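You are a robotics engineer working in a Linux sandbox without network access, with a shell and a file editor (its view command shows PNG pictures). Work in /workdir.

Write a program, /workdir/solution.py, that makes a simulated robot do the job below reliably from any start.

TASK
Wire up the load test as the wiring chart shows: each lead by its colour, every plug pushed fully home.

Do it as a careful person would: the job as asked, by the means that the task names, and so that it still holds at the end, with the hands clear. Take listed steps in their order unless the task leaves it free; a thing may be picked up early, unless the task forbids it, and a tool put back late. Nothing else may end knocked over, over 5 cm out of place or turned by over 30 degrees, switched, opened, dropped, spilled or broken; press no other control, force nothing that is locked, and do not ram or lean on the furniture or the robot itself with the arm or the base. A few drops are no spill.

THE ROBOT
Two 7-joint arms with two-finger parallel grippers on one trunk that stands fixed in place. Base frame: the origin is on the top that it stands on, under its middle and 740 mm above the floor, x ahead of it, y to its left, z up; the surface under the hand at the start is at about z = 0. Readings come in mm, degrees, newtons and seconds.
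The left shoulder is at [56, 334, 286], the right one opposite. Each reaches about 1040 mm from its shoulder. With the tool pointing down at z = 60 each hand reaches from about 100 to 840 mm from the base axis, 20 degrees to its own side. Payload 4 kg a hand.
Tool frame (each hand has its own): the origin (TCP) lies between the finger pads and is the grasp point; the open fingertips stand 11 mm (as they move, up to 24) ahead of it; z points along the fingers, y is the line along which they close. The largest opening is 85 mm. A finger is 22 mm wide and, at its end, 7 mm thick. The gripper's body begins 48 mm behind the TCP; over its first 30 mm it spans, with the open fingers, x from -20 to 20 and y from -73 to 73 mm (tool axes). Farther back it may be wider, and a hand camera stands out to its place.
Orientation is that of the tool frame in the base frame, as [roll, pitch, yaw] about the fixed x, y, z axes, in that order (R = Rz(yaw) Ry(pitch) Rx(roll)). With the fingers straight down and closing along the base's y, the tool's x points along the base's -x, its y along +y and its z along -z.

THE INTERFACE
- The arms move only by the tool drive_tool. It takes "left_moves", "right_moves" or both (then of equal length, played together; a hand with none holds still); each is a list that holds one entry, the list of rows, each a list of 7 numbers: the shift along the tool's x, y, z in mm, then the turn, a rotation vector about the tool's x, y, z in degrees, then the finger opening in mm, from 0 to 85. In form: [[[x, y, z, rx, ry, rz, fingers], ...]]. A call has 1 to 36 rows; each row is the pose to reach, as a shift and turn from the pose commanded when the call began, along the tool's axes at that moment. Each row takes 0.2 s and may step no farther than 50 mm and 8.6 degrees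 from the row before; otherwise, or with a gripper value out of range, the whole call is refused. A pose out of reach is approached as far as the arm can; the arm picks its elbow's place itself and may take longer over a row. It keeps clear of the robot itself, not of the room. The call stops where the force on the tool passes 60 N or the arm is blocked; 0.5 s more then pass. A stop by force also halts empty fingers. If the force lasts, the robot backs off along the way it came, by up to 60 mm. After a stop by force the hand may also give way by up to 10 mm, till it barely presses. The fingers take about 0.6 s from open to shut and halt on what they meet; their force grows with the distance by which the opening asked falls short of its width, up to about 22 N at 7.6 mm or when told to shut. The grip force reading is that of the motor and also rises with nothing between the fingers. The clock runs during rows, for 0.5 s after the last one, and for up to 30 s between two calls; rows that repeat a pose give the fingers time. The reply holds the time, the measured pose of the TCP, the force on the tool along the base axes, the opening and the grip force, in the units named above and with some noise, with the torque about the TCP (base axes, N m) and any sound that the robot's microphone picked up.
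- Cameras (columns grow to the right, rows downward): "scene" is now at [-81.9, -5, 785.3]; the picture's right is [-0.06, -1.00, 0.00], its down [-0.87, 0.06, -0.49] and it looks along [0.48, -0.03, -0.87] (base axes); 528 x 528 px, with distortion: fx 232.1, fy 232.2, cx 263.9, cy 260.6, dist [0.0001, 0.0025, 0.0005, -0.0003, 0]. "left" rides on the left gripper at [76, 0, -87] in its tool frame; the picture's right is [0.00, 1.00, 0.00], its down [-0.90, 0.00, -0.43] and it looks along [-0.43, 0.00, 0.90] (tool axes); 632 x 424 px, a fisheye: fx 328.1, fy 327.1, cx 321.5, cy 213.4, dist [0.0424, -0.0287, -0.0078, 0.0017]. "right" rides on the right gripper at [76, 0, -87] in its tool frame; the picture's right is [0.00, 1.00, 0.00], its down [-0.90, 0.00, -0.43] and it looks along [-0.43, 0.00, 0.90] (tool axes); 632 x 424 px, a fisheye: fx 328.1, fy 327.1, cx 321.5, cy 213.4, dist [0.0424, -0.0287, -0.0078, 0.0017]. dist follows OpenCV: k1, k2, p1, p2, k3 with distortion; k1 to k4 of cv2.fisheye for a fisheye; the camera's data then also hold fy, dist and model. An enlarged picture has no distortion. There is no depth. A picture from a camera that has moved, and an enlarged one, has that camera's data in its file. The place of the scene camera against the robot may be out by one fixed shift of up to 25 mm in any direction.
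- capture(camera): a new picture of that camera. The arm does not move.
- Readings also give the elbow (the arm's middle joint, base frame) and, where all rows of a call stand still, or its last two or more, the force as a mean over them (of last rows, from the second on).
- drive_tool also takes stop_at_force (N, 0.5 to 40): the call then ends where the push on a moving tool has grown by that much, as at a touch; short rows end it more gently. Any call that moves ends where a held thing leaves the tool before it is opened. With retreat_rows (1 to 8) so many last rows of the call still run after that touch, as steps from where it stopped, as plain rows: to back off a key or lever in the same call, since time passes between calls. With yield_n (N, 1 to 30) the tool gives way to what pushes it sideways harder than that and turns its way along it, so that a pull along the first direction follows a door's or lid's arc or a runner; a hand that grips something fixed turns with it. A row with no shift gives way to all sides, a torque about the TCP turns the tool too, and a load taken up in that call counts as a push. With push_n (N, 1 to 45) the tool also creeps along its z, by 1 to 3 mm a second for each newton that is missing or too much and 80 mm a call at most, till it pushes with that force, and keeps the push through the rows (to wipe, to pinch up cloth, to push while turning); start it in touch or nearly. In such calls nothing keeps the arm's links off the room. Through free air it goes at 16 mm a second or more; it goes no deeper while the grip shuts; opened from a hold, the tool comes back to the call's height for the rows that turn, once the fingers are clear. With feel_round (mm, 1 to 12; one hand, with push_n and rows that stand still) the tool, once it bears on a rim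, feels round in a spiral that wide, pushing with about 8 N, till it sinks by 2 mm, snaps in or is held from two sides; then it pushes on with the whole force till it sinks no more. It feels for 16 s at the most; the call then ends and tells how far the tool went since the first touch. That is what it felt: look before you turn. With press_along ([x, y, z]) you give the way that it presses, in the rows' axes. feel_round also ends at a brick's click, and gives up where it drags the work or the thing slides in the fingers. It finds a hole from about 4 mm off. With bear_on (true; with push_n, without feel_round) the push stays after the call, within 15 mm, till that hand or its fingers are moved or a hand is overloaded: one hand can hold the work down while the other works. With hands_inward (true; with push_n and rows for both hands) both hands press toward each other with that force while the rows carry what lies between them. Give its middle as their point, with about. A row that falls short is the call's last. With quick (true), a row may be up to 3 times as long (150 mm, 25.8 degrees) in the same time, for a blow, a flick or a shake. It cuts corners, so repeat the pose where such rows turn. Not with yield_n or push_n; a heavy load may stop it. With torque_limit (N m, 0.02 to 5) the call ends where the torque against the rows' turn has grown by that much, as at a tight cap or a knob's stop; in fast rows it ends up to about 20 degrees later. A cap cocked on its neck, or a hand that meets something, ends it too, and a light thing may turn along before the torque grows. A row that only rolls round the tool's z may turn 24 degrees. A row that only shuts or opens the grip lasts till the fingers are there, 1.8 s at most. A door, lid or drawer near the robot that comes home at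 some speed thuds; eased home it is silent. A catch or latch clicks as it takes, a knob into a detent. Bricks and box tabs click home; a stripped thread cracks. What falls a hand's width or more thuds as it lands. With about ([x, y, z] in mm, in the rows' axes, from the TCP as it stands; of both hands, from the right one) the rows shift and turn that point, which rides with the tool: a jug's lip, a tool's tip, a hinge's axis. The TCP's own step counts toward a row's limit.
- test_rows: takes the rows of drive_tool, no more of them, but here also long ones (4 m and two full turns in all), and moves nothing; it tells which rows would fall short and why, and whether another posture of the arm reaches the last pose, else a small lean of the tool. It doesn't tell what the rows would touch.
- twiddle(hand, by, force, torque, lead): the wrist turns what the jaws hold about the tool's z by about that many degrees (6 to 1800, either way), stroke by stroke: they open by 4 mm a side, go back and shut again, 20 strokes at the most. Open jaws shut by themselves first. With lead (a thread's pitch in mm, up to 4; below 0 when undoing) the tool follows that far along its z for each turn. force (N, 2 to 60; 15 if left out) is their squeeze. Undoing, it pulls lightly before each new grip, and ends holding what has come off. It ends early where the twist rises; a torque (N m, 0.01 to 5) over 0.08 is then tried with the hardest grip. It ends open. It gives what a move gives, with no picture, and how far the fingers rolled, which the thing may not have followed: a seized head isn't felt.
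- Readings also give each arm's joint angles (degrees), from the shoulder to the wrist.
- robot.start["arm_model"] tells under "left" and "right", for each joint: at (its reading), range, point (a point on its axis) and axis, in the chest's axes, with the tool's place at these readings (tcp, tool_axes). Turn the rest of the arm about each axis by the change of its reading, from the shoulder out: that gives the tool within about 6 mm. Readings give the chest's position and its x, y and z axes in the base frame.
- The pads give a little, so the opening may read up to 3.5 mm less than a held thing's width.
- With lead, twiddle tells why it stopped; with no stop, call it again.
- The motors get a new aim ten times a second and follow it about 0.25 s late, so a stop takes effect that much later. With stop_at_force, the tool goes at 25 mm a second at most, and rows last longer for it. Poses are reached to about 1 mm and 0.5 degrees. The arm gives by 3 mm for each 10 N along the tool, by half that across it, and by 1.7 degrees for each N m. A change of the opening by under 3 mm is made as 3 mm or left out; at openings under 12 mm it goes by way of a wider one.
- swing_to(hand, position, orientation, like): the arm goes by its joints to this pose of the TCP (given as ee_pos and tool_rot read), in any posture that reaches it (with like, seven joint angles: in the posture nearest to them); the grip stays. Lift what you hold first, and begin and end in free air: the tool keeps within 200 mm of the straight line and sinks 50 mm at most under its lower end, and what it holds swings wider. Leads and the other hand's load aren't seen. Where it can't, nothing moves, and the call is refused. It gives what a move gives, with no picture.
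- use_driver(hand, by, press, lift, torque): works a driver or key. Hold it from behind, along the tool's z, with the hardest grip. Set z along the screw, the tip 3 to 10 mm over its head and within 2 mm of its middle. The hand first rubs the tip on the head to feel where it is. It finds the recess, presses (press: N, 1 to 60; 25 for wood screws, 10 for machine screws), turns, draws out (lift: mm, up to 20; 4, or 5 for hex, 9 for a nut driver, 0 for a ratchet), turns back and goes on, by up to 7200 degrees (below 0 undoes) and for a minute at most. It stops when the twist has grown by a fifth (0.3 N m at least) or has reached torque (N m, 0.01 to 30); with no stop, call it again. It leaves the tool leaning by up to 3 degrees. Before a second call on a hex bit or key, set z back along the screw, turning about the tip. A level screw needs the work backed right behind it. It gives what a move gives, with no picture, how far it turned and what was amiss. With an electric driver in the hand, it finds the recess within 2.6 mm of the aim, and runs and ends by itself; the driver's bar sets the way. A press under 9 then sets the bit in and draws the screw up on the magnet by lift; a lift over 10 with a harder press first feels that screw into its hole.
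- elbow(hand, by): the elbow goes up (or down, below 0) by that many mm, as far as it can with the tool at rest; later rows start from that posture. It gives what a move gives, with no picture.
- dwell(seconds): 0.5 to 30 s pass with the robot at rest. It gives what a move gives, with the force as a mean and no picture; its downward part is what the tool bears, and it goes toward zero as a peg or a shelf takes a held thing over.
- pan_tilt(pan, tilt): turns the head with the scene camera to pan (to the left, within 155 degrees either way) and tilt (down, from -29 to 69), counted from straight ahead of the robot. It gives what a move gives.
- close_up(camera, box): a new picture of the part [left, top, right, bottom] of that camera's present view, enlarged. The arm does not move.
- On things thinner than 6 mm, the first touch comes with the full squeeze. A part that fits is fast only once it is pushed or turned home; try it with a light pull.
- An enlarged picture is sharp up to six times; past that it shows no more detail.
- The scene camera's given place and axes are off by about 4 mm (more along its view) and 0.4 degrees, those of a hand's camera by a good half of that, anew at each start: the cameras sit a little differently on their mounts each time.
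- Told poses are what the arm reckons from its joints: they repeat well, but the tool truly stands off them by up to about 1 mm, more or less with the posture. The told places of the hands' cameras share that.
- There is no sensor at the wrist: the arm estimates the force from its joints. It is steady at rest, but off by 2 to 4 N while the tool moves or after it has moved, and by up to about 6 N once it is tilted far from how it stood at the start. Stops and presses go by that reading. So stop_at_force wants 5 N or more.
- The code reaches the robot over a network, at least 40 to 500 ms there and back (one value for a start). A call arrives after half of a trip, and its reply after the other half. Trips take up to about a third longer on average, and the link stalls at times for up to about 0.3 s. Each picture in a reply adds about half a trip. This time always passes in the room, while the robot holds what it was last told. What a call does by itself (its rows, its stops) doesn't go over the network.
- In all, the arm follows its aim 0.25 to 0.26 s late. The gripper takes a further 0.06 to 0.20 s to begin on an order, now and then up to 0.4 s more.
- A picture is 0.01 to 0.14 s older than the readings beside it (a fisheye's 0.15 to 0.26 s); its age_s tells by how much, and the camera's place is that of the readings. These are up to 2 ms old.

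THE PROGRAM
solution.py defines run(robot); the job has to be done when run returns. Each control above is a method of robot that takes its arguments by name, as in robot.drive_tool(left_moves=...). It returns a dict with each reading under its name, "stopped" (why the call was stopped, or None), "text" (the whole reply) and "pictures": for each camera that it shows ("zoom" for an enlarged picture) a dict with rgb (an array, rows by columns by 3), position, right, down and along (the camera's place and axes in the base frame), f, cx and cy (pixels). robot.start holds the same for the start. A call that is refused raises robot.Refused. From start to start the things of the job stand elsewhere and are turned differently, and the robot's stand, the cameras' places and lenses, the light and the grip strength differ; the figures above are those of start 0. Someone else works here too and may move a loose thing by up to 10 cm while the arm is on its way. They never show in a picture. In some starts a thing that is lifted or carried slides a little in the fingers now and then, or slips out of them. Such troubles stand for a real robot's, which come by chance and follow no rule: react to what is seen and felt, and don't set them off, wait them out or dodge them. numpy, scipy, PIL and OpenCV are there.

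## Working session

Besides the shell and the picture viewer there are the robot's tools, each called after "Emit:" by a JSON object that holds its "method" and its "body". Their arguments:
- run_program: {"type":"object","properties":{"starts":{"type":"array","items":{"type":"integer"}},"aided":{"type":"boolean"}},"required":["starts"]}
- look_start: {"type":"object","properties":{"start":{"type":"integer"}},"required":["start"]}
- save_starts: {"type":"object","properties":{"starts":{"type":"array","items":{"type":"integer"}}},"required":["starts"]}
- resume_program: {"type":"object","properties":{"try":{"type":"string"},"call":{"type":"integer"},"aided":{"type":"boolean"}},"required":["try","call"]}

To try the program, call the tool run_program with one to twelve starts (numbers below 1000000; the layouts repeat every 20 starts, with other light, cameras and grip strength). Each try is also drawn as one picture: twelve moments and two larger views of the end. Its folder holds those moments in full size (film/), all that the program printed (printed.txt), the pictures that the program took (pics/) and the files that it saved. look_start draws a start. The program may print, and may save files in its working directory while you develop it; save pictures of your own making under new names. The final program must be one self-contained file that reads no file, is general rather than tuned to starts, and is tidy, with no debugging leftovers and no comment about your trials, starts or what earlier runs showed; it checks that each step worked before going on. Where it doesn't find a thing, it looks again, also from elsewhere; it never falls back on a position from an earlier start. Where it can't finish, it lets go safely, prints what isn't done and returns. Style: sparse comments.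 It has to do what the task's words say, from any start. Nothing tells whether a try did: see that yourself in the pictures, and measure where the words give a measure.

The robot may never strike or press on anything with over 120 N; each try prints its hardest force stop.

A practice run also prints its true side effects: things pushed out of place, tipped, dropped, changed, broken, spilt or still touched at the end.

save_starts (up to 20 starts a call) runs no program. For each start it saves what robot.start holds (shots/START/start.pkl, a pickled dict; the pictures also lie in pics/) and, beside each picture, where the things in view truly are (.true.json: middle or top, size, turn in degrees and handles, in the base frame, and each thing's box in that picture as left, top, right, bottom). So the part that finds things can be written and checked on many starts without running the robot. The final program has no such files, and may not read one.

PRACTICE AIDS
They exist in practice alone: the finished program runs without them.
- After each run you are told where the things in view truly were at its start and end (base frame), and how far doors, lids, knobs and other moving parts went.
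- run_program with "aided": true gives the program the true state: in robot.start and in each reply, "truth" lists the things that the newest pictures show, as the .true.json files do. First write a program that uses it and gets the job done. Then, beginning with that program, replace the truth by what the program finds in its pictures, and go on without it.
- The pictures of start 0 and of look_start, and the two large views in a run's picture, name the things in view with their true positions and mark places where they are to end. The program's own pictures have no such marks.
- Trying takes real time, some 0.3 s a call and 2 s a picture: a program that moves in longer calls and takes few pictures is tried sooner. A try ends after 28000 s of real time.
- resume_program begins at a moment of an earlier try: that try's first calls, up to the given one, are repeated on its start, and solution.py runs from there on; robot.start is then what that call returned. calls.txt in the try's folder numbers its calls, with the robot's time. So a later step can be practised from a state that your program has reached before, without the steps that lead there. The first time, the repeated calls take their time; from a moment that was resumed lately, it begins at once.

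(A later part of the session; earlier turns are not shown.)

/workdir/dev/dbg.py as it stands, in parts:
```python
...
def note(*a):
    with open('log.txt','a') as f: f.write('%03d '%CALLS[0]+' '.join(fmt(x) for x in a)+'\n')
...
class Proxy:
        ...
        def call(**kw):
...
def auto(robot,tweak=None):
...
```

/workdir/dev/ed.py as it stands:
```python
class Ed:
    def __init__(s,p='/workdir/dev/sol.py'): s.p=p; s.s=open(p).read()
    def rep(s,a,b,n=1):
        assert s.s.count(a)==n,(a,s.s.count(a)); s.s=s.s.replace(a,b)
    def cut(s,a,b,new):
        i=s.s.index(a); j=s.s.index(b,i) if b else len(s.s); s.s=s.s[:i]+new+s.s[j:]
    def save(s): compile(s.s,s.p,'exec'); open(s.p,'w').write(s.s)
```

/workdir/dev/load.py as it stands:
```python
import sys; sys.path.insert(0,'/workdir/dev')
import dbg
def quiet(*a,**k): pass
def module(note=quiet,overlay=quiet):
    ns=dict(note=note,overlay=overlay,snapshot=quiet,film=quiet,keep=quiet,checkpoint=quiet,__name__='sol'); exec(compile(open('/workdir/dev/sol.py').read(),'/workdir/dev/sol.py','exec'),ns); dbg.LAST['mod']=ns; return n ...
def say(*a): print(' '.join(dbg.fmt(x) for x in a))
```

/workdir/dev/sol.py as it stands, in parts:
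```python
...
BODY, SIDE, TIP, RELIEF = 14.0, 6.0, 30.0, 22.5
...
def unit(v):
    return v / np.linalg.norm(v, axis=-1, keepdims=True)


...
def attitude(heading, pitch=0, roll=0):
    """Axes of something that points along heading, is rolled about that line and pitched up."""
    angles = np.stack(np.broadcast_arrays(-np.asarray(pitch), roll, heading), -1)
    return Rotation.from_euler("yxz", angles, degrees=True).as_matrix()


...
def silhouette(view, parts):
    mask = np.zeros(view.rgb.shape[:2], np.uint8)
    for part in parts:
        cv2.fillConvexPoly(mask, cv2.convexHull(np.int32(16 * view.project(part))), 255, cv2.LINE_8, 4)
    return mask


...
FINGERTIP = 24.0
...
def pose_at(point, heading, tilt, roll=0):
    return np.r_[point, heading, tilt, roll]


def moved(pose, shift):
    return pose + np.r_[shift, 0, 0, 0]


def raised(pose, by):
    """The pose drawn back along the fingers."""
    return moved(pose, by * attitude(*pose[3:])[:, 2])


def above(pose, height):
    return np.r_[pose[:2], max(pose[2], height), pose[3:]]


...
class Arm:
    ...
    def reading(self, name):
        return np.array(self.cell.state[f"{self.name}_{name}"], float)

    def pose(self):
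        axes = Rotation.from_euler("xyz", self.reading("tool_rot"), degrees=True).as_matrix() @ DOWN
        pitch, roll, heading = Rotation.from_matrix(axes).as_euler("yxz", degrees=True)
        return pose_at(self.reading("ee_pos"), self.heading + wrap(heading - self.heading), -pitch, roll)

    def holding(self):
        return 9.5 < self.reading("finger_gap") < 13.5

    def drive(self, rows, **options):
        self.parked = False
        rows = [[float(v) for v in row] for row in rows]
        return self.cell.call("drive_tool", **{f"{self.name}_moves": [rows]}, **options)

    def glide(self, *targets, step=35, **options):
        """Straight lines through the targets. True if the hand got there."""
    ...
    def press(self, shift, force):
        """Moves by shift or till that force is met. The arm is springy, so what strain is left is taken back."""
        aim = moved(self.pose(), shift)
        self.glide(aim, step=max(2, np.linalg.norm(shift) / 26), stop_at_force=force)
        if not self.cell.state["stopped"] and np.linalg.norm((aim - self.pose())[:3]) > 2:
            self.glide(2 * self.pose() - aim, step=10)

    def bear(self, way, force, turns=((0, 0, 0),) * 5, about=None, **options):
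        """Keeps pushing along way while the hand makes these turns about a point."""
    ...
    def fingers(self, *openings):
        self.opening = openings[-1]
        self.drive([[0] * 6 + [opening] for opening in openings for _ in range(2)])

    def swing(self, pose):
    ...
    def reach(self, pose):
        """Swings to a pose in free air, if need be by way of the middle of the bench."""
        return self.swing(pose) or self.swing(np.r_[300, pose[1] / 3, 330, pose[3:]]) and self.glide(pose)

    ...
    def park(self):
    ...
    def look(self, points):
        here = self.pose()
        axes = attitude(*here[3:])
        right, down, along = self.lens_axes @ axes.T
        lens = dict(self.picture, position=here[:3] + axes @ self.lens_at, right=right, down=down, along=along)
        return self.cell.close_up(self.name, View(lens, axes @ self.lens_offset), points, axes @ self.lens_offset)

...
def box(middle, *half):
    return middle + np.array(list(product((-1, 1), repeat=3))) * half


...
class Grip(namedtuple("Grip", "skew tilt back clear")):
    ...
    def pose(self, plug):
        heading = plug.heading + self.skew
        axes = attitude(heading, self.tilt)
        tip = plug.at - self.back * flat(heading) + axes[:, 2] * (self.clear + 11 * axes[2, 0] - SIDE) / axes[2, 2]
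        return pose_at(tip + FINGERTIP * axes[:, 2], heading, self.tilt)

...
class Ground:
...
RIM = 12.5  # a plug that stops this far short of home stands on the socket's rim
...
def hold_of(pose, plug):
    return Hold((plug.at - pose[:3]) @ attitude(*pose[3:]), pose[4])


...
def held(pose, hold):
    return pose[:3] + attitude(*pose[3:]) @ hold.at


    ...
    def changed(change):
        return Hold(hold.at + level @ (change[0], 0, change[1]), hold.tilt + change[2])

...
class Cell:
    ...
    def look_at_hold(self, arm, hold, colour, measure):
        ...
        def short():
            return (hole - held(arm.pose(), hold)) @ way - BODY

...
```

```bash
cd /workdir; ls runs/021_start131 | tr '\n' ' ' | cut -c1-1500; echo; awk '$1>=118 && $1<=156' runs/021_start131/log.txt | cut -c1-260; cat dev/cat.py
```

```text
c023.pkl c034.pkl c058.pkl c081.pkl c092.pkl c117.pkl c135.pkl c153.pkl c175.pkl c198.pkl c221.pkl c244.pkl c266.pkl c291.pkl c313.pkl calls.txt film film.png k044.pkl k049.pkl k068.pkl k071.pkl k102.pkl k106.pkl k146.pkl k163.pkl k166.pkl k185.pkl k189.pkl k209.pkl k212.pkl k231.pkl k235.pkl k254.pkl k257.pkl k276.pkl k281.pkl k301.pkl k304.pkl log.txt moves.txt o040.jpg o044.jpg o049.jpg o064.jpg o068.jpg o071.jpg o098.jpg o102.jpg o106.jpg o130.jpg o141.jpg o146.jpg o159.jpg o163.jpg o166.jpg o181.jpg o185.jpg o189.jpg o204.jpg o209.jpg o212.jpg o227.jpg o231.jpg o235.jpg o250.jpg o254.jpg o257.jpg o272.jpg o276.jpg o281.jpg o297.jpg o301.jpg o304.jpg pics printed.txt sol_used.py solution.py t037.jpg t061.jpg t084.jpg t095.jpg t127.jpg t138.jpg t156.jpg t178.jpg t201.jpg t224.jpg t247.jpg t269.jpg t294.jpg t316.jpg 

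120 unit supply 0.64 0.00 (3 0)
120 unit board 0.31 7.0 (-74 57)
120 unit load 0.95 0.00 (14 -1)
120 check 0 0.00
123 swing refused it found no way there; nothing moved
125 swing refused it found no way there; nothing moved
125 inspect 0
125 check 5 0.00
126 swing refused it found no way there; nothing moved
127 inspect 5
127 plugs ((red [193.0 95.0] 288.0 0.96) (yel [185.0 33.0] 90.0 0.63) (bla [156.0 262.0] 90.0 0.82))
127 steps ((connect -7.2) (connect 2.6) (connect 2.6) (connect 4.4))
127 PLAN right (red [193.0 95.0 6.0] -72.0 0.96) (0 11 2.5 4.2) 2 0 None slide 0 0.80
130 closely [-3.3 -1.1 0.00] -1.4 1.0
130    err [-0.40 -0.01 -4.0] pitch 0 7
132 blocked 7.5
132 FAILED
138 unit board 0.99 0.00 (1 0)
138 unit load 0.97 0.00 (14 -1)
138 plugs ((red [193.6 94.1] 288.0 0.94) (yel [206.2 -295.0] 276.0 0.97) (yel [185.0 34.0] 90.0 0.62) (gre [219.0 -238.0] 246.0 0.90) (gre [339.0 159.0] 84.0 0.86) (bla [218.4 -156.0] 282.0 0.94) (bla [156.0 261.0] 90.0 0.81))
138 steps ((connect -2.6) (haul -2.4) (connect 2.6) (connect 2.6))
138 PLAN right (red [193.6 94.1 6.0] -72.0 0.94) (-40 17 2.5 0.50) 2 0 None slide 0 5.4
141 closely [-5.3 0.46 0.00] -2.6 1.1
141    err [-1.9 0.66 -4.0] pitch 0 8
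145 gripped [1.00 -0.27 2.3 0.29 0.00 0.48] 12.3
146 lying 16.5 0.02 0.98
146    err [-0.57 2.3 0.01] pitch 0 1
150 gripped [-4.6 -12.1 2.0 0.29 -0.10 0.48] 12.9
150 FAILED
156 unit board 0.99 0.00 (1 0)
156 unit load 0.97 0.00 (14 -1)
156 plugs ((red [182.0 63.0] 270.0 0.96) (yel [206.0 -290.0] 276.0 0.97) (yel [214.2 132.0] 84.0 0.96) (gre [219.0 -238.0] 246.0 0.90) (gre [339.0 159.0] 84.0 0.86) (bla [218.8 -158.9] 282.0 0.94) (bla [175.1 254.8] 78.0 0.88))
156 steps ((connect -7.2) (connect 2.0) (connect 2.0) (connect 2.6))
156 PLAN right (red [182.0 63.0 6.0] -90.0 0.96) (0 11 2.5 4.2) 2 0 None slide 0 0.80
import sys, cv2, numpy as np
out=sys.argv[1]; cols=int(sys.argv[2]); H=int(sys.argv[3])
ims=[]
for f in sys.argv[4:]:
    im=cv2.imread(f); s=H/im.shape[0]; im=cv2.resize(im,None,fx=s,fy=s,interpolation=cv2.INTER_AREA if s<1 else cv2.INTER_CUBIC)[:H]
    if im.shape[0]<H: im=np.pad(im,((0,H-im.shape[0]),(0,0),(0,0)))
    cv2.putText(im,f.split('/')[-1][:-4],(4,16),0,0.5,(255,0,255),1); ims.append(im)
rows=[np.hstack(ims[i:i+cols]) for i in range(0,len(ims),cols)]
W=max(r.shape[1] for r in rows)
cv2.imwrite(out,np.vstack([np.pad(r,((0,0),(0,W-r.shape[1]),(0,0))) for r in rows]))
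```

```bash
cd /workdir; r=runs/021_start131; python3 dev/cat.py dev/v.png 3 480 $r/o130.jpg $r/o141.jpg $r/o146.jpg $r/t138.jpg
```

```text
(no output)
```

View /workdir/dev/v.png

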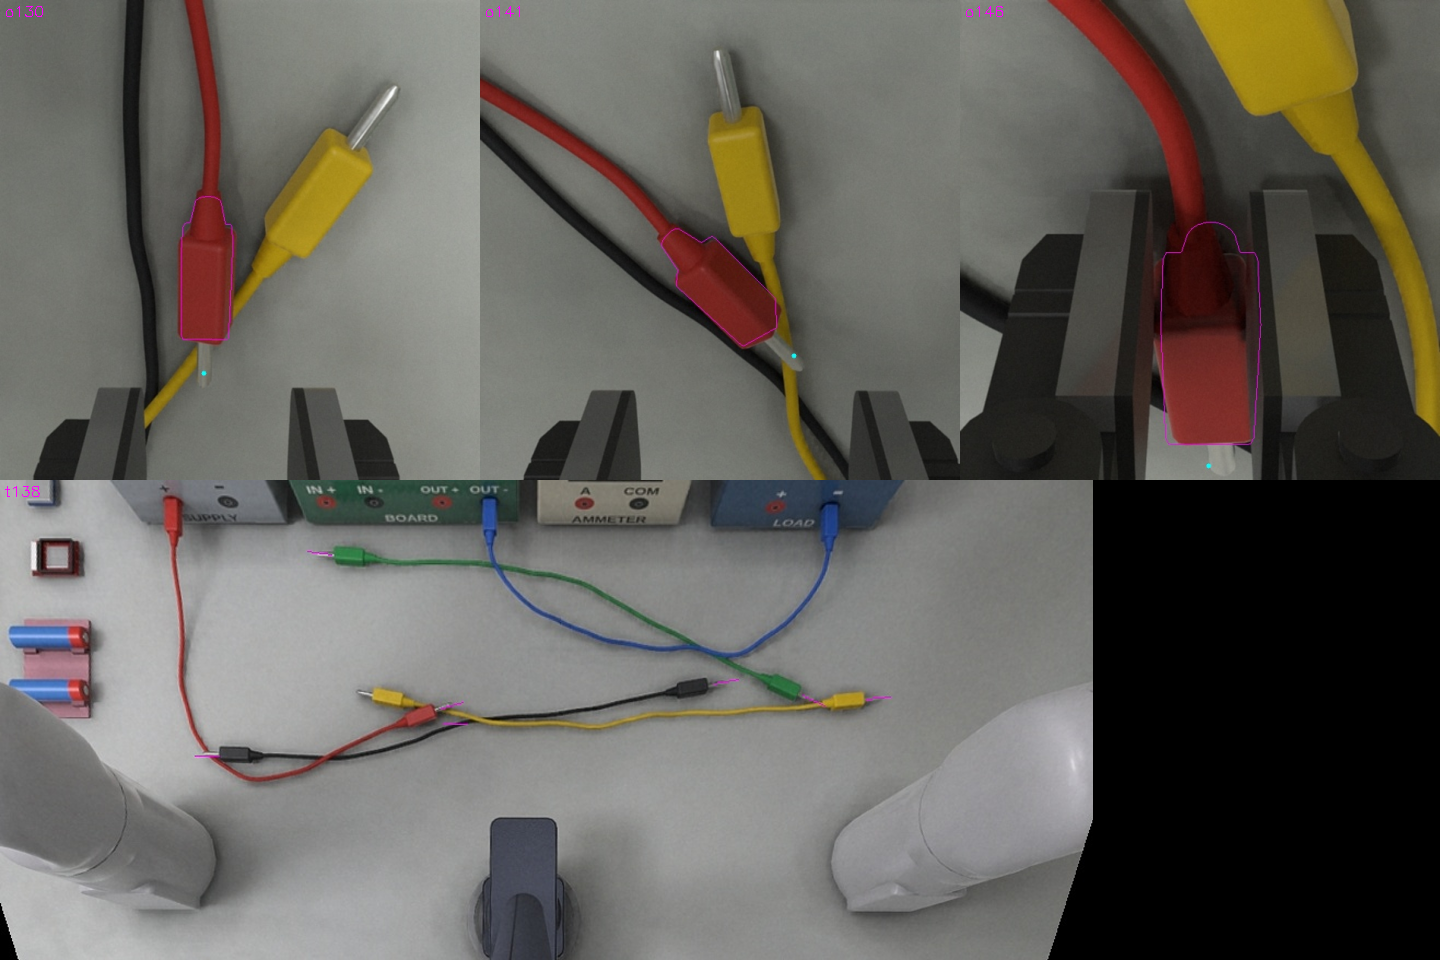

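```bash
cd /workdir; for r in 021_start131 021_start136 021_start135; do grep -B1 -A2 "push_n" runs/$r/moves.txt | sed -E 's/ q\[[^]]*\] el\[[^]]*\]//' | cut -c1-230 | head -32; echo; done
```

```text
077 173 drive l [345.6 -269.8 56.7] F[-2.4 0.30 -0.20] g12.0 {'stop_at_force': 24} ["stopped in row 11 (left hand): the force on the tool changed by as much as was asked; the commanded pose now lies on the row's line, as far along
078 177 drive l [353.6 -270.1 55.2] F[-27.4 8.9 4.0] g12.0 {'push_n': 28} ['heard: snap']
079 179 drive l [355.9 -274.9 55.0] F[-23.2 0.80 -0.50] g24.1  
080 180 drive l [366.4 -269.5 202.3] F[0.10 1.0 -0.90] g24.1  
--
287 667 drive l [347.1 -222.7 56.2] F[1.9 -3.5 -2.3] g12.0 {'stop_at_force': 24} ['stops so far: 1, the hardest at 60 N', "stopped in row 13 (left hand): the force on the tool changed by as much as was asked; the commanded pose no
288 671 drive l [351.8 -222.8 55.0] F[-28.4 8.4 3.3] g12.0 {'push_n': 28} ['heard: snap', 'stops so far: 1, the hardest at 60 N']
289 673 drive l [351.7 -222.8 55.2] F[-0.30 -0.40 0.00] g24.1  ['stops so far: 1, the hardest at 60 N']
290 675 drive l [363.1 -221.4 201.6] F[-0.30 0.00 -0.10] g24.1  ['stops so far: 1, the hardest at 60 N']

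042 119 drive r [331.3 81.0 57.8] F[-1.0 -1.1 0.90] g11.9 {'stop_at_force': 11} ["stopped in row 10 (right hand): the force on the tool changed by as much as was asked; the commanded pose now lies on the row's line, as far along a
043 123 drive r [340.7 81.1 59.6] F[-0.40 -0.40 -0.60] g11.9 {'push_n': 9, 'feel_round': 5} ['the right tool went since the first touch: [9.2, 0.0, 1.6]', 'stopped in row 5 (right hand): it sank and bears again, or is held from tw
044 126 drive r [341.2 81.0 59.8] F[-0.40 0.40 -0.10] g11.9 {'stop_at_force': 24} ["stopped in row 10 (right hand): the force on the tool changed by as much as was asked; the commanded pose now lies on the row's line, as far along
045 130 drive r [349.2 81.2 57.6] F[-27.2 -4.4 1.5] g11.9 {'push_n': 28} ['heard: snap']
046 132 drive r [349.1 81.2 57.7] F[-0.30 -0.20 0.60] g24.1  
047 134 drive r [357.4 80.9 202.8] F[-0.20 -0.90 0.50] g24.1  
--
090 238 drive r [331.4 355.9 55.5] F[-0.70 -1.5 0.80] g11.9 {'stop_at_force': 11} ["stopped in row 11 (right hand): the force on the tool changed by as much as was asked; the commanded pose now lies on the row's line, as far along
091 242 drive r [340.9 355.4 56.9] F[-0.40 -0.20 -0.30] g11.9 {'push_n': 9, 'feel_round': 5} ['the right tool went since the first touch: [9.4, -0.5, 1.5]', 'stopped in row 5 (right hand): it sank and bears again, or is held from 
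092 245 drive r [343.5 356.2 57.0] F[1.8 0.90 -1.3] g11.9 {'stop_at_force': 24} ["stopped in row 12 (right hand): the force on the tool changed by as much as was asked; the commanded pose now lies on the row's line, as far along a
093 250 drive r [348.8 356.7 55.3] F[-28.3 -8.7 2.8] g11.9 {'push_n': 28} ['heard: snap']
094 252 drive r [348.8 356.6 55.4] F[0.70 -0.70 -1.6] g24.1  
095 254 drive r [367.2 346.6 208.0] F[0.60 -1.4 2.9] g24.1  
--
315 733 drive r [341.3 183.6 57.0] F[-1.6 -1.2 -1.9] g11.9 {'stop_at_force': 24} ["stopped in row 12 (right hand): the force on the tool changed by as much as was asked; the commanded pose now lies on the row's line, as far along 
316 737 drive r [347.4 183.8 55.2] F[-27.0 -6.0 4.5] g11.9 {'push_n': 28} ['heard: snap']
317 739 drive r [347.3 183.7 55.3] F[1.0 -0.60 0.50] g24.1  
318 741 drive r [356.9 182.0 202.2] F[0.20 -1.8 -0.60] g24.1  

091 230 drive r [289.5 311.0 57.7] F[-1.9 -2.3 1.3] g12.0 {'stop_at_force': 24} ["stopped in row 12 (right hand): the force on the tool changed by as much as was asked; the commanded pose now lies on the row's line, as far along a
092 235 drive r [297.1 311.4 56.2] F[-28.6 -8.4 6.2] g12.0 {'push_n': 28} ['heard: snap']
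093 236 drive r [297.1 311.3 56.4] F[-0.80 -1.0 0.90] g23.5  
094 238 drive r [311.2 309.1 201.0] F[-0.70 -0.90 0.20] g23.5  
--
114 280 drive r [292.0 183.1 55.3] F[-0.40 -0.80 -0.70] g12.0 {'stop_at_force': 24} ["stopped in row 13 (right hand): the force on the tool changed by as much as was asked; the commanded pose now lies on the row's line, as far alo
115 285 drive r [298.5 183.0 53.8] F[-28.4 -5.5 3.2] g12.0 {'push_n': 28} ['heard: snap']
116 287 drive r [298.4 182.9 53.8] F[-0.60 -0.90 0.70] g23.5  
117 289 drive r [303.6 181.4 202.4] F[0.20 -0.10 0.70] g23.5  
--
215 550 drive r [288.1 225.1 52.9] F[-0.10 3.3 -2.7] g12.0 {'stop_at_force': 24} ["stopped in row 14 (right hand): the force on the tool changed by as much as was asked; the commanded pose now lies on the row's line, as far along 
216 555 drive r [297.8 225.3 51.1] F[-29.4 -4.8 0.70] g12.0 {'push_n': 28} ['heard: snap']
217 556 drive r [297.6 225.3 51.1] F[-0.10 -0.50 0.70] g23.5  
218 558 drive r [304.2 222.8 203.7] F[-0.50 -0.10 0.00] g23.5  
--
297 783 drive l [275.9 81.6 61.7] F[-1.1 0.10 0.40] g12.0 {'stop_at_force': 11} ["stopped in row 8 (left hand): the force on the tool changed by as much as was asked; the commanded pose now lies on the row's line, as far along as 
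298 787 drive l [284.1 81.0 63.3] F[-2.6 0.80 -0.70] g12.0 {'push_n': 9, 'feel_round': 5} ['the left tool went since the first touch: [8.2, -0.5, 1.7]', 'stopped in row 5 (left hand): it sank and bears again, or is held from two s
299 790 drive l [285.0 81.1 63.1] F[-2.1 2.0 -1.8] g12.0 {'stop_at_force': 24} ["stopped in row 8 (left hand): the force on the tool changed by as much as was asked; the commanded pose now lies on the row's line, as far along as t
300 794 drive l [294.6 81.1 61.3] F[-26.8 -1.1 -0.80] g12.0 {'push_n': 28} ['heard: snap']
301 796 drive l [294.5 81.1 61.3] F[-2.2 0.80 0.20] g24.0  
302 798 drive l [295.7 80.8 202.8] F[-1.2 0.40 -0.20] g24.0  
--
323 846 drive l [282.9 -208.2 57.0] F[-3.2 2.2 -0.90] g12.0 {'stop_at_force': 18} ["stopped in row 10 (left hand): the force on the tool changed by as much as was asked; the commanded pose now lies on the row's line, as far along 
324 860 drive l [286.4 -208.8 65.4] F[-3.1 1.6 1.9] g12.0 {'push_n': 9, 'feel_round': 5} ['the left tool went since the first touch: [3.5, -0.4, 7.8]', 'stopped in row 5 (left hand): it sank and bears again, or is held from two si
325 863 drive l [287.4 -209.1 66.1] F[-1.9 0.20 -0.90] g12.0 {'stop_at_force': 24} ["stopped in row 12 (left hand): the force on the tool changed by as much as was asked; the commanded pose now lies on the row's line, as far along
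326 868 drive l [289.5 -209.7 67.1] F[-27.5 9.3 8.2] g12.0 {'push_n': 28} 
327 870 drive l [289.6 -209.4 67.0] F[-1.8 1.7 0.00] g15.6  
328 871 drive l [302.7 -208.6 65.3] F[-2.5 1.3 -0.90] g16.1 {'stop_at_force': 8} ["stopped in row 2 (left hand): the force on the tool changed by as much as was asked; the commanded pose now lies on the row's line, as far along as
```

```bash
cd /workdir; sed -n 40,50p runs/021_start136/calls.txt | cut -c1-200; awk '$1>=36 && $1<=48' runs/021_start136/log.txt | cut -c1-200; cat solution.py
```

```text
40 115.6 s drive_tool
41 116.7 s drive_tool
42 119.4 s drive_tool
43 123.0 s drive_tool
44 125.8 s drive_tool
45 130.5 s drive_tool
46 132.2 s drive_tool
47 134.1 s drive_tool
48 137.5 s swing_to
49 137.7 s close_up
50 138.0 s close_up
037 hold [0.49 0.73 -1.3] 0.88
037    err [0.11 0.58 0.60] pitch 4 5
039 ring 5 [-0.00 -0.25 0.25] 1.0
042 pushed 11 False 14.8
043 felt 5.6
044 pushed 24 False 5.4
045 pushed 28 True -2.2
import sys; sys.path.insert(0,'/workdir/dev')
import dbg
def run(robot): dbg.auto(robot)
```

```bash
cd /workdir; cat > dev/exp5.py <<'EOF'
import sys; sys.path.insert(0,'/workdir/dev')
import numpy as np
from load import module
def go(robot,variant):
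    ns=module(); Arm=ns['Arm']
    class C: pass
    c=object.__new__(ns['Cell']); c.robot=robot; c.state=robot.start; c.snapped=False
    a=object.__new__(Arm); a.cell=c; a.name='right'; a.side=-1; a.heading=0.; a.opening=0; a.parked=False
    def show(t): print(t,np.round(a.pose(),1),a.reading('wrist_force'),a.reading('finger_gap'),[l[:260] for l in c.state['text'].split('\n') if not l.startswith(('clock','left_','right_','chest','head','left joints','right joints'))])
    X,Z=ns['X'],ns['Z']; way=X; hole=np.array([368,81.,36])
    phase = np.linspace(0, 4 * np.pi, 21)[1:, None]
    rocking = np.sin(phase / 4) * (4 * np.sin(phase) * np.cross(Z, way) + 2 * np.cos(phase) * Z)
    show('start')
    a.bear(way,28,rocking,hole); show('bear')
    if variant=='A': a.bear(way,4); show('ease')
    if variant=='B': c.call('dwell',seconds=.5); show('dwell')
    if variant=='C': a.drive([[0]*6+[0]]*3); show('still')
    a.fingers(24); show('open')
    t=ns['moved'](a.pose(),30*Z); a.glide(t); show('up'); print('offset',np.round(a.pose()-t,1))
EOF
cat > solution.py <<'EOF'
import sys; sys.path.insert(0,'/workdir/dev')
import exp5
def run(robot): exp5.go(robot,'A')
EOF
```

```text
(no output)
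```

Emit:
{"method": "resume_program", "body": {"try": "021_start136", "call": 44, "aided": true}}

```text
start 136: the program ran to its end; ended at 135 s after 4 calls; force stops 0; side effects: none; picture: runs/022_start136/film.png
truly, at the start (base frame, mm): red test lead middle [291.0, 159.0, 2.0]; red plug middle [329.0, 371.0, 6.0], turned 68.0 degrees; red plug middle [266.0, -54.0, 6.0], turned 68.0 degrees; black test lead middle [175.0, 130.0, 2.0]; black plug middle [228.0, 339.0, 6.0], turned 112.0 degrees; black plug middle [121.0, -78.0, 6.0], turned 59.0 degrees; yellow test lead middle [124.0, 121.0, 2.0]; yellow plug middle [178.0, 329.0, 6.0], turned 125.0 degrees; yellow plug middle [69.0, -87.0, 6.0], turned 103.0 degrees; green test lead middle [295.0, 57.0, 3.0]; green plug middle [245.0, 261.0, 6.0], turned -50.0 degrees; green plug middle [300.0, -157.0, 6.0], turned 104.0 degrees; blue test lead middle [248.0, 23.0, 2.0]; blue plug middle [236.0, 237.0, 6.0], turned 117.0 degrees; blue plug middle [259.0, -192.0, 6.0], turned 55.0 degrees; bench supply middle [423.0, 335.0, 58.0], turned -90.0 degrees
truly, at the end (base frame, mm): red test lead middle [291.0, 159.0, 2.0]; red plug middle [329.0, 371.0, 6.0], turned 68.0 degrees; red plug middle [266.0, -54.0, 6.0], turned 68.0 degrees; black test lead middle [175.0, 130.0, 2.0]; black plug middle [228.0, 339.0, 6.0], turned 104.0 degrees; black plug middle [121.0, -78.0, 6.0], turned -70.0 degrees; yellow test lead middle [124.0, 121.0, 2.0]; yellow plug middle [178.0, 329.0, 6.0], turned 102.0 degrees; yellow plug middle [69.0, -87.0, 6.0], turned 85.0 degrees; green test lead middle [295.0, 57.0, 3.0]; green plug middle [245.0, 261.0, 6.0], turned -50.0 degrees; green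 plug middle [300.0, -157.0, 6.0], turned 104.0 degrees; blue test lead middle [179.0, 23.0, 11.0]; blue plug middle [143.0, -135.0, 7.0], turned 127.0 degrees; blue plug middle [358.0, 81.0, 36.0], turned 169.0 degrees; board fixture middle [424.0, 153.0, 44.0], turned -90.0 degrees
start [341.1  81.   59.7   0.6   7.8  -0.9] [-0.4  0.4 -0.1] 11.9 ["stopped in row 10 (right hand): the force on the tool changed by as much as was asked; the commanded pose now lies on the row's line, as far along as the tool got"]
bear [349.2  81.3  57.8   0.8   6.7  -1.4] [-28.8  -5.9   2.2] 11.9 ['heard: snap']
ease [348.6  81.2  57.1   0.4   8.1  -0.9] [-3.4 -1.6 -2.4] 11.9 []
open [350.3  82.1  59.5   0.4   8.6  -0.9] [ 0.1 -0.1 -0.9] 24.1 []
up [351.3  81.7  89.8   0.4   8.7  -0.9] [-0.3  0.2  0. ] 24.1 []
offset [ 1.  -0.4  0.3 -0.   0.1  0. ]
```

```bash
cd /workdir; cat > solution.py <<'EOF'
import sys; sys.path.insert(0,'/workdir/dev')
import dbg
def run(robot): dbg.auto(robot)
EOF
r=runs/021_start135; ls $r/t*.jpg | tail -3; tail -8 $r/log.txt | cut -c1-200; python3 dev/brief.py runs/021_start132 | cut -c1-200; python3 dev/cat.py dev/v.png 1 440 $(ls $r/t*.jpg | grep -v "t34[0-9]" | tail -1) runs/021_start136/t20[0-9].jpg
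```

```text
runs/021_start135/t280.jpg
runs/021_start135/t306.jpg
runs/021_start135/t335.jpg
329 FAILED
335 unit supply 0.98 -1.0 (0 1)
335 unit board 1.00 0.00 (1 0)
335 unit ammeter 1.00 0.00 (1 0)
335 unit load 1.00 0.00 (1 0)
335 plugs ((blu [309.2 -78.5] 102.0 0.65))
335 steps ()
335 real 1390.0
== 021_start132
026 l blu(251,277,90) [10 17 2.5 0.5]>5H t6 24+
050 l blu(162,-131,-36) [0 11 2.5 0.5]>9 t2 24+
072 r red(308,344,96) [-40 17 2.5 0.5]>0H t16 f8 24:6 28+ swing
101 r red(174,84,-42) [10 17 2.5 0.5]>2 ly11 ly-8 t7 24+
131 SWEEP right green [312 136 26 0 30 0] 227
142 SWEEP left green [323 -173 26 0 30 0] 238
153 r bla(214,-104,-78) [0 11 2.5 4.2]>1H t5 24+
176 r bla(162,80,-48) [0 11 2.5 4.2]>3 t7 24+
198 r yel(177,-229,-90) [0 24 2.5 0.5]>6H t1 24+ search
232 l yel(154,114,48) [20 11 2.5 0.5]>4 ly3 t8 24:6 28+
256 l gre(266,-231,-60) [10 11 2.5 0.5]>8H ly2/0.34/0.24 FAILED
269 HAUL right green [230 121 24 280 0 0] [150 -51 38 135 0 0] g3.1
281 l gre(195,-93,-66) [10 11 2.5 0.5]>8H g16.3 FAILED
294 r gre(194,-91,-60) [-10 17 2.5 0.5]>8H g16.8 FAILED
307 l gre(194,-92,-66) [10 11 2.5 0.5]>8H c4.6 g16.8 FAILED
320 r gre(194,-92,-54) [-10 24 2.5 0.5]>8H c7.0 g16.8 FAILED
333 HAUL left green [228 -221 24 -30 0 0] [188 0 38 0 0 0] g2.9
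344 l gre(234,5,-30) [10 17 2.5 0.5]>8H t2 24+
367 l gre(190,88,156) [0 11 2.5 0.5]>7 g16.8 FAILED
380 l gre(190,89,150) [20 17 2.5 0.5]>7 g16.3 FAILED
393 l gre(188,91,162) [-20 24 2.5 0.5]>7 c4.0 ly5 t0 24:-2 28+
real 1292.1
```

```bash
cd /workdir; r=runs/021_start132; python3 dev/cat.py dev/v.png 1 420 runs/021_start135/t335.jpg runs/021_start136/t209.jpg runs/021_start136/t221.jpg; python3 dev/cat.py dev/w.png 4 380 $r/o284.jpg $r/o297.jpg $r/o370.jpg $r/o383.jpg; awk '$1>=281 && $1<=294' $r/log.txt | cut -c1-200;  awk '$1>=367 && $1<=400' $r/log.txt | grep -v "plugs\|unit" | cut -c1-200
```

```text
281 unit supply 0.98 0.00 (1 1)
281 unit board 1.00 0.00 (1 0)
281 unit load 0.98 0.00 (1 0)
281 plugs ((gre [268.0 -245.0] 324.0 0.99) (gre [194.8 -92.8] 294.0 0.92))
281 steps ((connect 2.7) (connect 2.9) (connect 3.4) (connect 10.1))
281 PLAN left (green [194.8 -92.8 6.0] -66.0 0.92) (10 11 2.5 0.50) 8 0 [149.2 89.8 0.00] slide 0 0.24
284 closely [-1.9 -0.37 0.00] -0.32 0.98
284    err [-0.84 -0.94 -2.0] pitch 0 0
288 gripped [-0.09 -0.25 -0.16 0.04 -0.30 0.10] 16.3
288 FAILED
294 unit supply 0.98 0.00 (1 1)
294 unit board 1.00 0.00 (1 0)
294 unit load 0.98 0.00 (1 0)
294 plugs ((gre [269.6 -246.2] 324.0 0.99) (gre [194.0 -91.0] 300.0 0.90))
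294 steps ((connect 5.1) (connect 5.6) (connect 5.8) (connect 10.3))
294 PLAN right (green [194.0 -91.0 6.0] -60.0 0.90) (-10 17 2.5 0.50) 8 -20 [149.2 89.8 0.00] slide 0 2.5
367 steps ((connect -7.9) (connect -7.2))
367 PLAN left (green [190.0 88.0 6.0] 156.0 0.88) (0 11 2.5 0.50) 7 0 None slide 0 0.14
370 closely [-1.4 0.51 0.00] -7.8 0.99
370    err [1.1 0.09 -2.0] pitch 0 0
374 gripped [0.14 0.27 -0.16 0.02 -0.10 0.29] 16.8
374 FAILED
380 steps ((connect -5.8) (connect -5.2))
380 PLAN left (green [190.0 89.0 6.0] 150.0 0.88) (20 17 2.5 0.50) 7 0 None slide 0 2.2
383 closely [-2.0 -0.07 0.00] -2.9 0.97
383    err [0.46 -0.44 -2.0] pitch 0 0
387 gripped [0.72 0.54 -0.27 -0.01 -0.30 0.00] 16.3
387 FAILED
393 steps ((connect -4.0) (connect -3.2) (haul 4.5))
393 PLAN left (green [188.0 91.0 6.0] 162.0 0.91) (-20 24 2.5 0.50) 7 0 None slide 0 4.0
396 closely [-1.7 0.46 0.00] 3.6 1.0
396    err [0.39 0.21 -2.0] pitch 0 0
400 gripped [-0.54 -0.49 0.30 0.01 0.00 0.27] 12.0[ WARN:0@0.014] global loadsave.cpp:275 findDecoder imread_('runs/021_start136/t209.jpg'): can't open/read file: check file path/integrity
Traceback (most recent call last):
  File "/workdir/dev/cat.py", line 5, in <module>
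    im=cv2.imread(f); s=H/im.shape[0]; im=cv2.resize(im,None,fx=s,fy=s,interpolation=cv2.INTER_AREA if s<1 else cv2.INTER_CUBIC)[:H]
                          ^^^^^^^^
AttributeError: 'NoneType' object has no attribute 'shape'
```

```bash
cd /workdir; ls runs/021_start136/t*.jpg | tr '\n' ' '; python3 dev/cat.py dev/v.png 1 420 runs/021_start135/t335.jpg runs/021_start136/t201.jpg runs/021_start136/t22*.jpg
```

```text
runs/021_start136/t026.jpg runs/021_start136/t051.jpg runs/021_start136/t074.jpg runs/021_start136/t099.jpg runs/021_start136/t130.jpg runs/021_start136/t154.jpg runs/021_start136/t178.jpg runs/021_start136/t199.jpg runs/021_start136/t201.jpg runs/021_start136/t203.jpg runs/021_start136/t206.jpg runs/021_start136/t208.jpg runs/021_start136/t221.jpg runs/021_start136/t239.jpg runs/021_start136/t257.jpg runs/021_start136/t275.jpg runs/021_start136/t288.jpg runs/021_start136/t299.jpg runs/021_start136/t322.jpg runs/021_start136/t333.jpg runs/021_start136/t356.jpg runs/021_start136/t358.jpg runs/021_start136/t360.jpg runs/021_start136/t363.jpg runs/021_start136/t365.jpg runs/021_start136/t388.jpg 
```

```bash
cd /workdir; python3 dev/cat.py dev/v.png 2 380 runs/021_start135/t335.jpg runs/021_start136/t130.jpg runs/021_start136/t154.jpg runs/021_start136/t199.jpg runs/021_start136/t221.jpg runs/021_start136/t239.jpg
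```

```text
(no output)
```

View /workdir/dev/v.png

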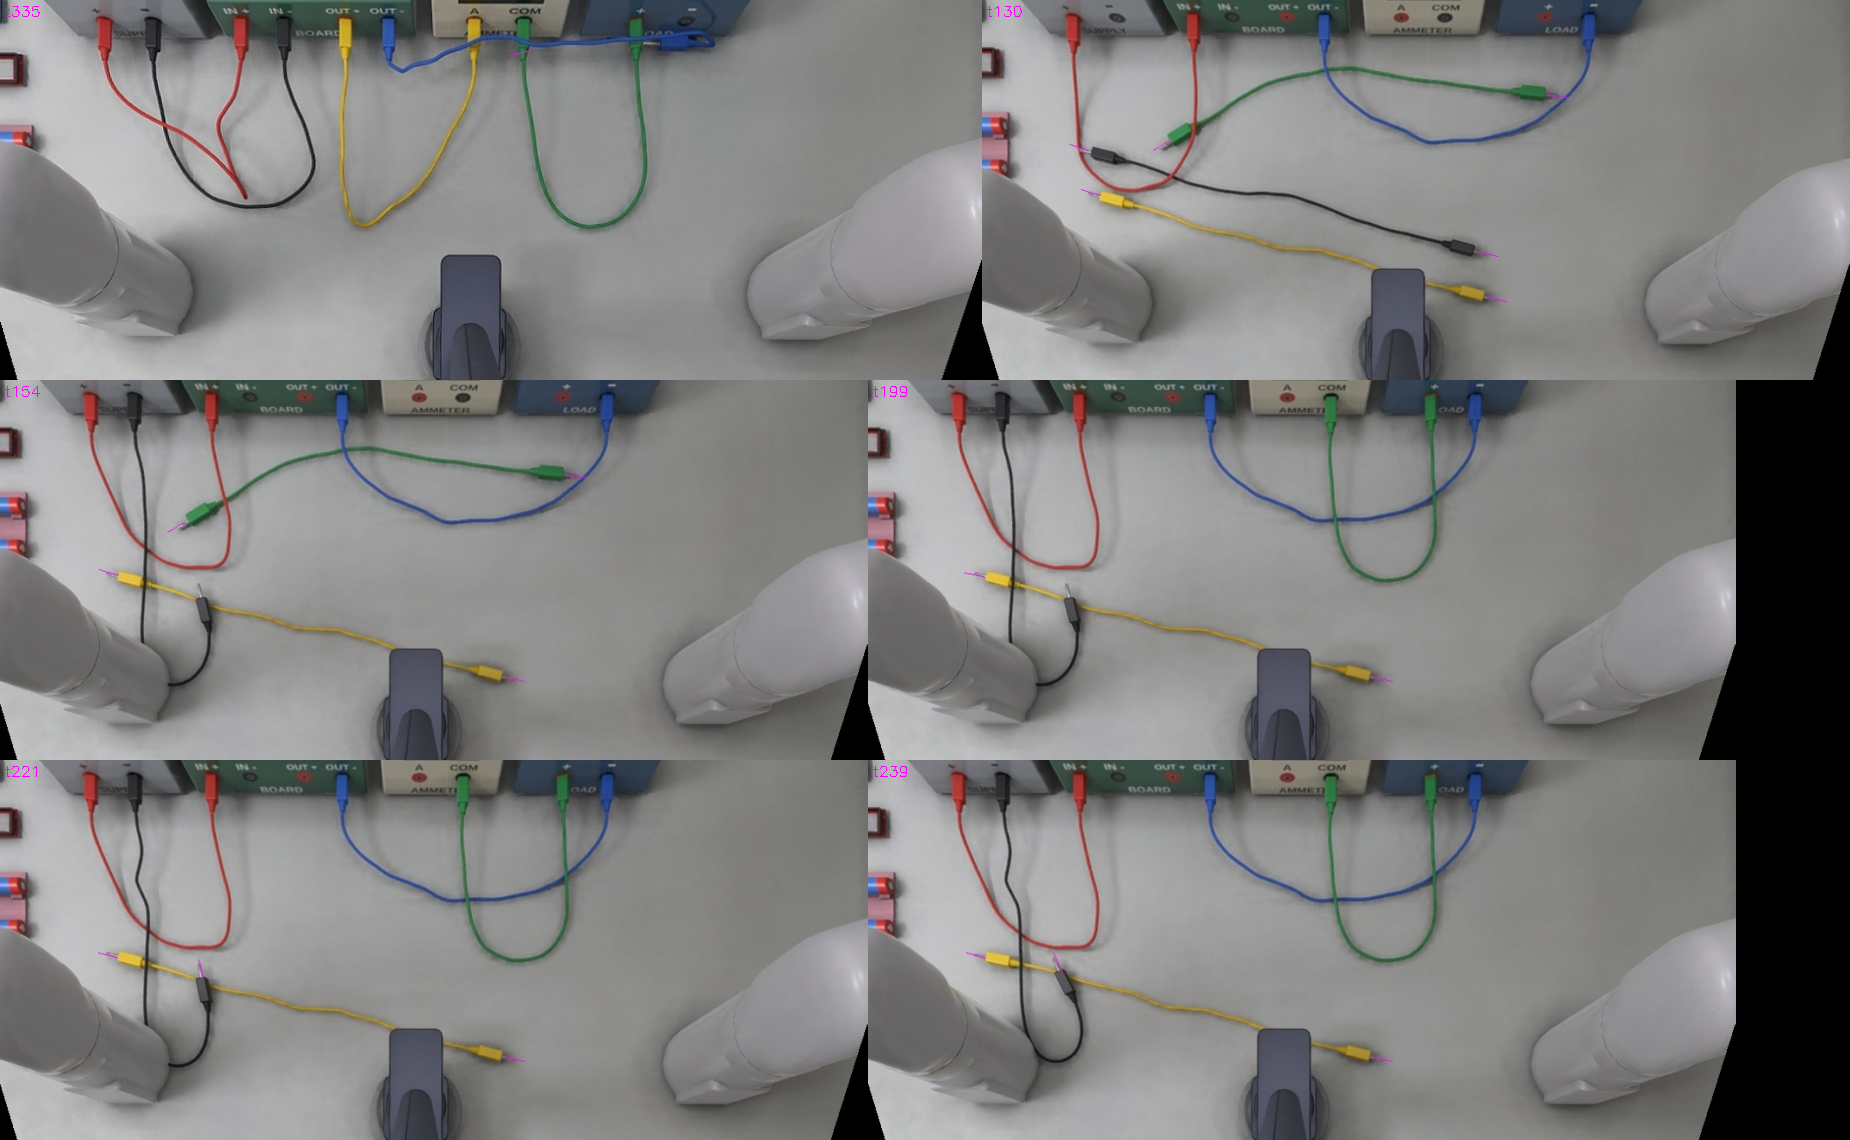

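View /workdir/dev/w.png

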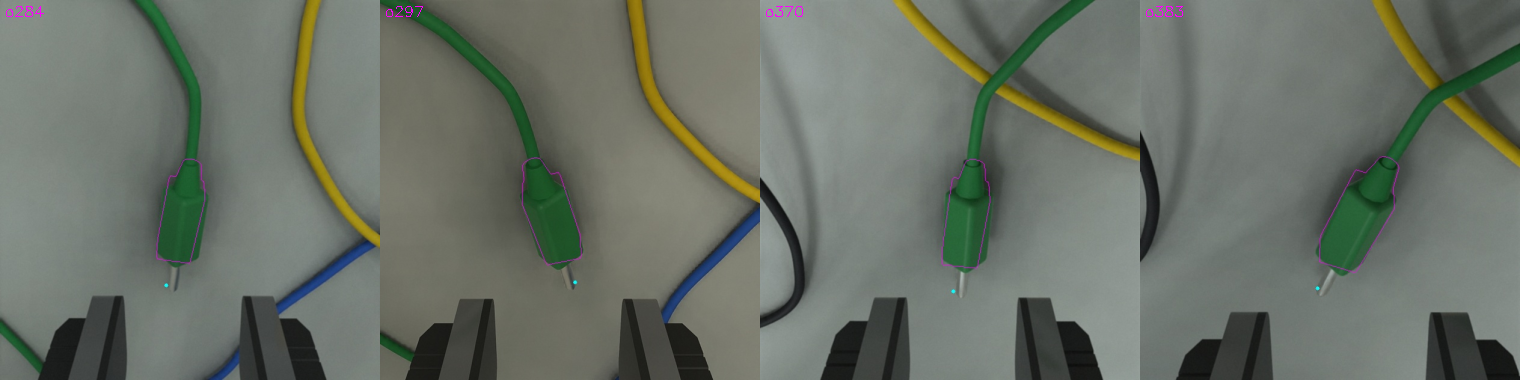

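```bash
cd /workdir; cp dev/sol.py dev/sol_v5.py; cat > /tmp/e1.py <<'EOF'
import sys; sys.path.insert(0,'/workdir/dev')
from ed import Ed
e=Ed()
e.rep("from itertools import product","from itertools import permutations, product")
# cords that are partly hidden
e.rep('''        """Whether a long thin line leaves the plug's back."""''','''        """Whether a long thin line leaves the plug's back. Behind a clear plug, most of it may be hidden."""''')
e.rep("np.hypot(*stats[label, 2:4]) > 130 for label in behind)","np.hypot(*stats[label, 2:4]) > (50 if plug.score > .8 else 130) for label in behind)")
# on edge
e.rep('''        return 9.5 < self.reading("finger_gap") < 13.5
''','''        return 9.5 < self.reading("finger_gap") < 17.5

    def on_edge(self):
        """Whether the fingers have a plug by two of its edges."""
        return 16.1 < self.reading("finger_gap") < 17.3
''')
e.rep('Hold = namedtuple("Hold", "at tilt")  # a held plug\'s middle in the hand\'s axes, and the tilt that makes it level',
'''# A held plug's middle in the hand's axes, the tilt that makes it level, and its turn about the pin.
Hold = namedtuple("Hold", "at tilt spin", defaults=[0])''')
e.rep("    return Hold(hold.at + TIP * (attitude(0, -hold.tilt) - attitude(0, -tilt))[:, 0], tilt)",
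"    return Hold(hold.at + TIP * (attitude(0, -hold.tilt) - attitude(0, -tilt))[:, 0], tilt, hold.spin)")
e.rep('''    pads = silhouette(view, [pose[:3] + box((0, y, 0), 11, 10, FINGERTIP) @ axes.T for y in (-15.7, 15.7)]) > 0
''','''    aside = 18.1 if hold.spin else 15.7
    pads = silhouette(view, [pose[:3] + box((0, y, 0), 11, 10, FINGERTIP) @ axes.T for y in (-aside, aside)]) > 0
''')
e.rep("        return Hold(hold.at + level @ (change[0], 0, change[1]), hold.tilt + change[2])",
"        return Hold(hold.at + level @ (change[0], 0, change[1]), hold.tilt + change[2], hold.spin)")
e.rep("        return held(pose, changed(change)), axes @ attitude(0, -changed(change).tilt)",
"        return held(pose, changed(change)), axes @ attitude(0, -changed(change).tilt) @ attitude(0, 0, hold.spin)")
e.rep('''            if not 11 < arm.reading("finger_gap") < 12.7:
                return None
            hold = hold_of(arm.pose(), plug)
            hold = self.look_at_hold(arm, hold._replace(at=hold.at * (1, 0, 1)), plug.colour, lying_hold)
''','''            if not (11 < arm.reading("finger_gap") < 12.7 or arm.on_edge()):
                return None
            hold = hold_of(arm.pose(), plug._replace(at=np.r_[plug.at[:2], SIDE + 2.3 * arm.on_edge()]))
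            hold = Hold(hold.at * (1, 0, 1), hold.tilt, 45 * arm.on_edge())
            hold = self.look_at_hold(arm, hold, plug.colour, lying_hold)
''')
e.rep('''            plug = plug._replace(at=held(arm.pose(), hold))
            arm.fingers(18)
''','''            plug = plug._replace(at=held(arm.pose(), hold))
            arm.fingers(arm.reading("finger_gap") + 6)
''')
e.rep('''                arm.fingers(18, 0)
''','''                arm.fingers(max(arm.reading("finger_gap"), 12) + 6, 0)
''')
# park
e.cut("    def park(self):","    def look(self, points):",'''    def park(self):
        if self.parked:
            return
        here = self.pose()
        if here[2] < 190:
            lifted = raised(here, 50)
            across = self.side * here[1] < -150  # straight up from there, the elbow would meet the other arm
            self.glide(lifted, np.r_[270, -140 * self.side, 230, here[3:]] if across else above(lifted, 200))
        rest = pose_at((420, 395 * self.side, 492), 25 * self.side, 30)
        self.parked = self.swing(rest)
        if not self.parked:
            self.glide(np.r_[290, 0, 330, self.pose()[3:]])
            self.parked = self.swing(rest) or self.glide(rest)

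''')
e.rep('''        arm.swing(pose_at(middle + (25, -100 * arm.side, 175), 0, 0))
        view''','''        if not arm.reach(pose_at(middle + (25, -100 * arm.side, 175), 0, 0)):
            return socket in self.done
        view''')
# pushing in
e.cut('''            stuck = short()
            if stuck < RIM:''',"    def set_down",'''            stuck = short()
            if self.snapped or stuck < RIM and self.drive_in(arm, hole, way, 24 + 5 * attempt):
                return True, None
            if not arm.glide(moved(arm.pose(), (min(short(), 16) - 30) * way), step=5, stop_at_force=12):
                note("tight", short())  #dbg
                return False, None
            if stuck >= RIM:
                # The camera tells least about depth; the touch on the rim makes up for it.
                sight = unit(hold.at - arm.lens_at)
                error = np.clip(stuck - TIP + BODY, -6, 6) / (sight @ attitude(0, -hold.tilt)[:, 0])
                hold = hold._replace(at=hold.at + error * sight)
        return False, hold

    def drive_in(self, arm, hole, way, force):
        """Pushes a plug that is in its socket, and tells whether it snapped home. A stiff one is rocked."""
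        arm.press((force + 10) * way, force)
        note("pushed", force, self.snapped, (hole - arm.pose()[:3]) @ way - 25)  #dbg
        if arm.holding() and not self.snapped:
            phase = np.linspace(0, 4 * np.pi, 21)[1:, None]
            rocking = np.sin(phase / 4) * (4 * np.sin(phase) * np.cross(Z, way) + 2 * np.cos(phase) * Z)
            arm.bear(way, force + 4, rocking, hole)
            arm.bear(way, 4)
            note("pushed", force + 4, self.snapped, (hole - arm.pose()[:3]) @ way - 25)  #dbg
        return self.snapped

''')
e.rep("            if self.drive_in(arm, self.sockets[socket], way) or arm.holding():","            if arm.holding() and self.drive_in(arm, self.sockets[socket], way, 32) or arm.holding():")
e.save()
EOF
python3 /tmp/e1.py && grep -n "short()" dev/sol.py | cut -c1-140; grep -h "pushed" runs/021_*/log.txt | awk '$3==11 && $4=="True"' | head
```

```text
1169:        def short():
1187:            note("pushed", 11, self.snapped, short())  #dbg
1188:            if RIM - 3 < short() <= RIM:
1190:                note("pushed", 18, self.snapped, short())  #dbg
1191:            if short() > RIM - 3 and not self.snapped:
1193:                note("felt", short())  #dbg
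1194:            stuck = short()
1197:            if not arm.glide(moved(arm.pose(), (min(short(), 16) - 30) * way), step=5, stop_at_force=12):
1198:                note("tight", short())  #dbg
193 pushed 11 True 2.5
```

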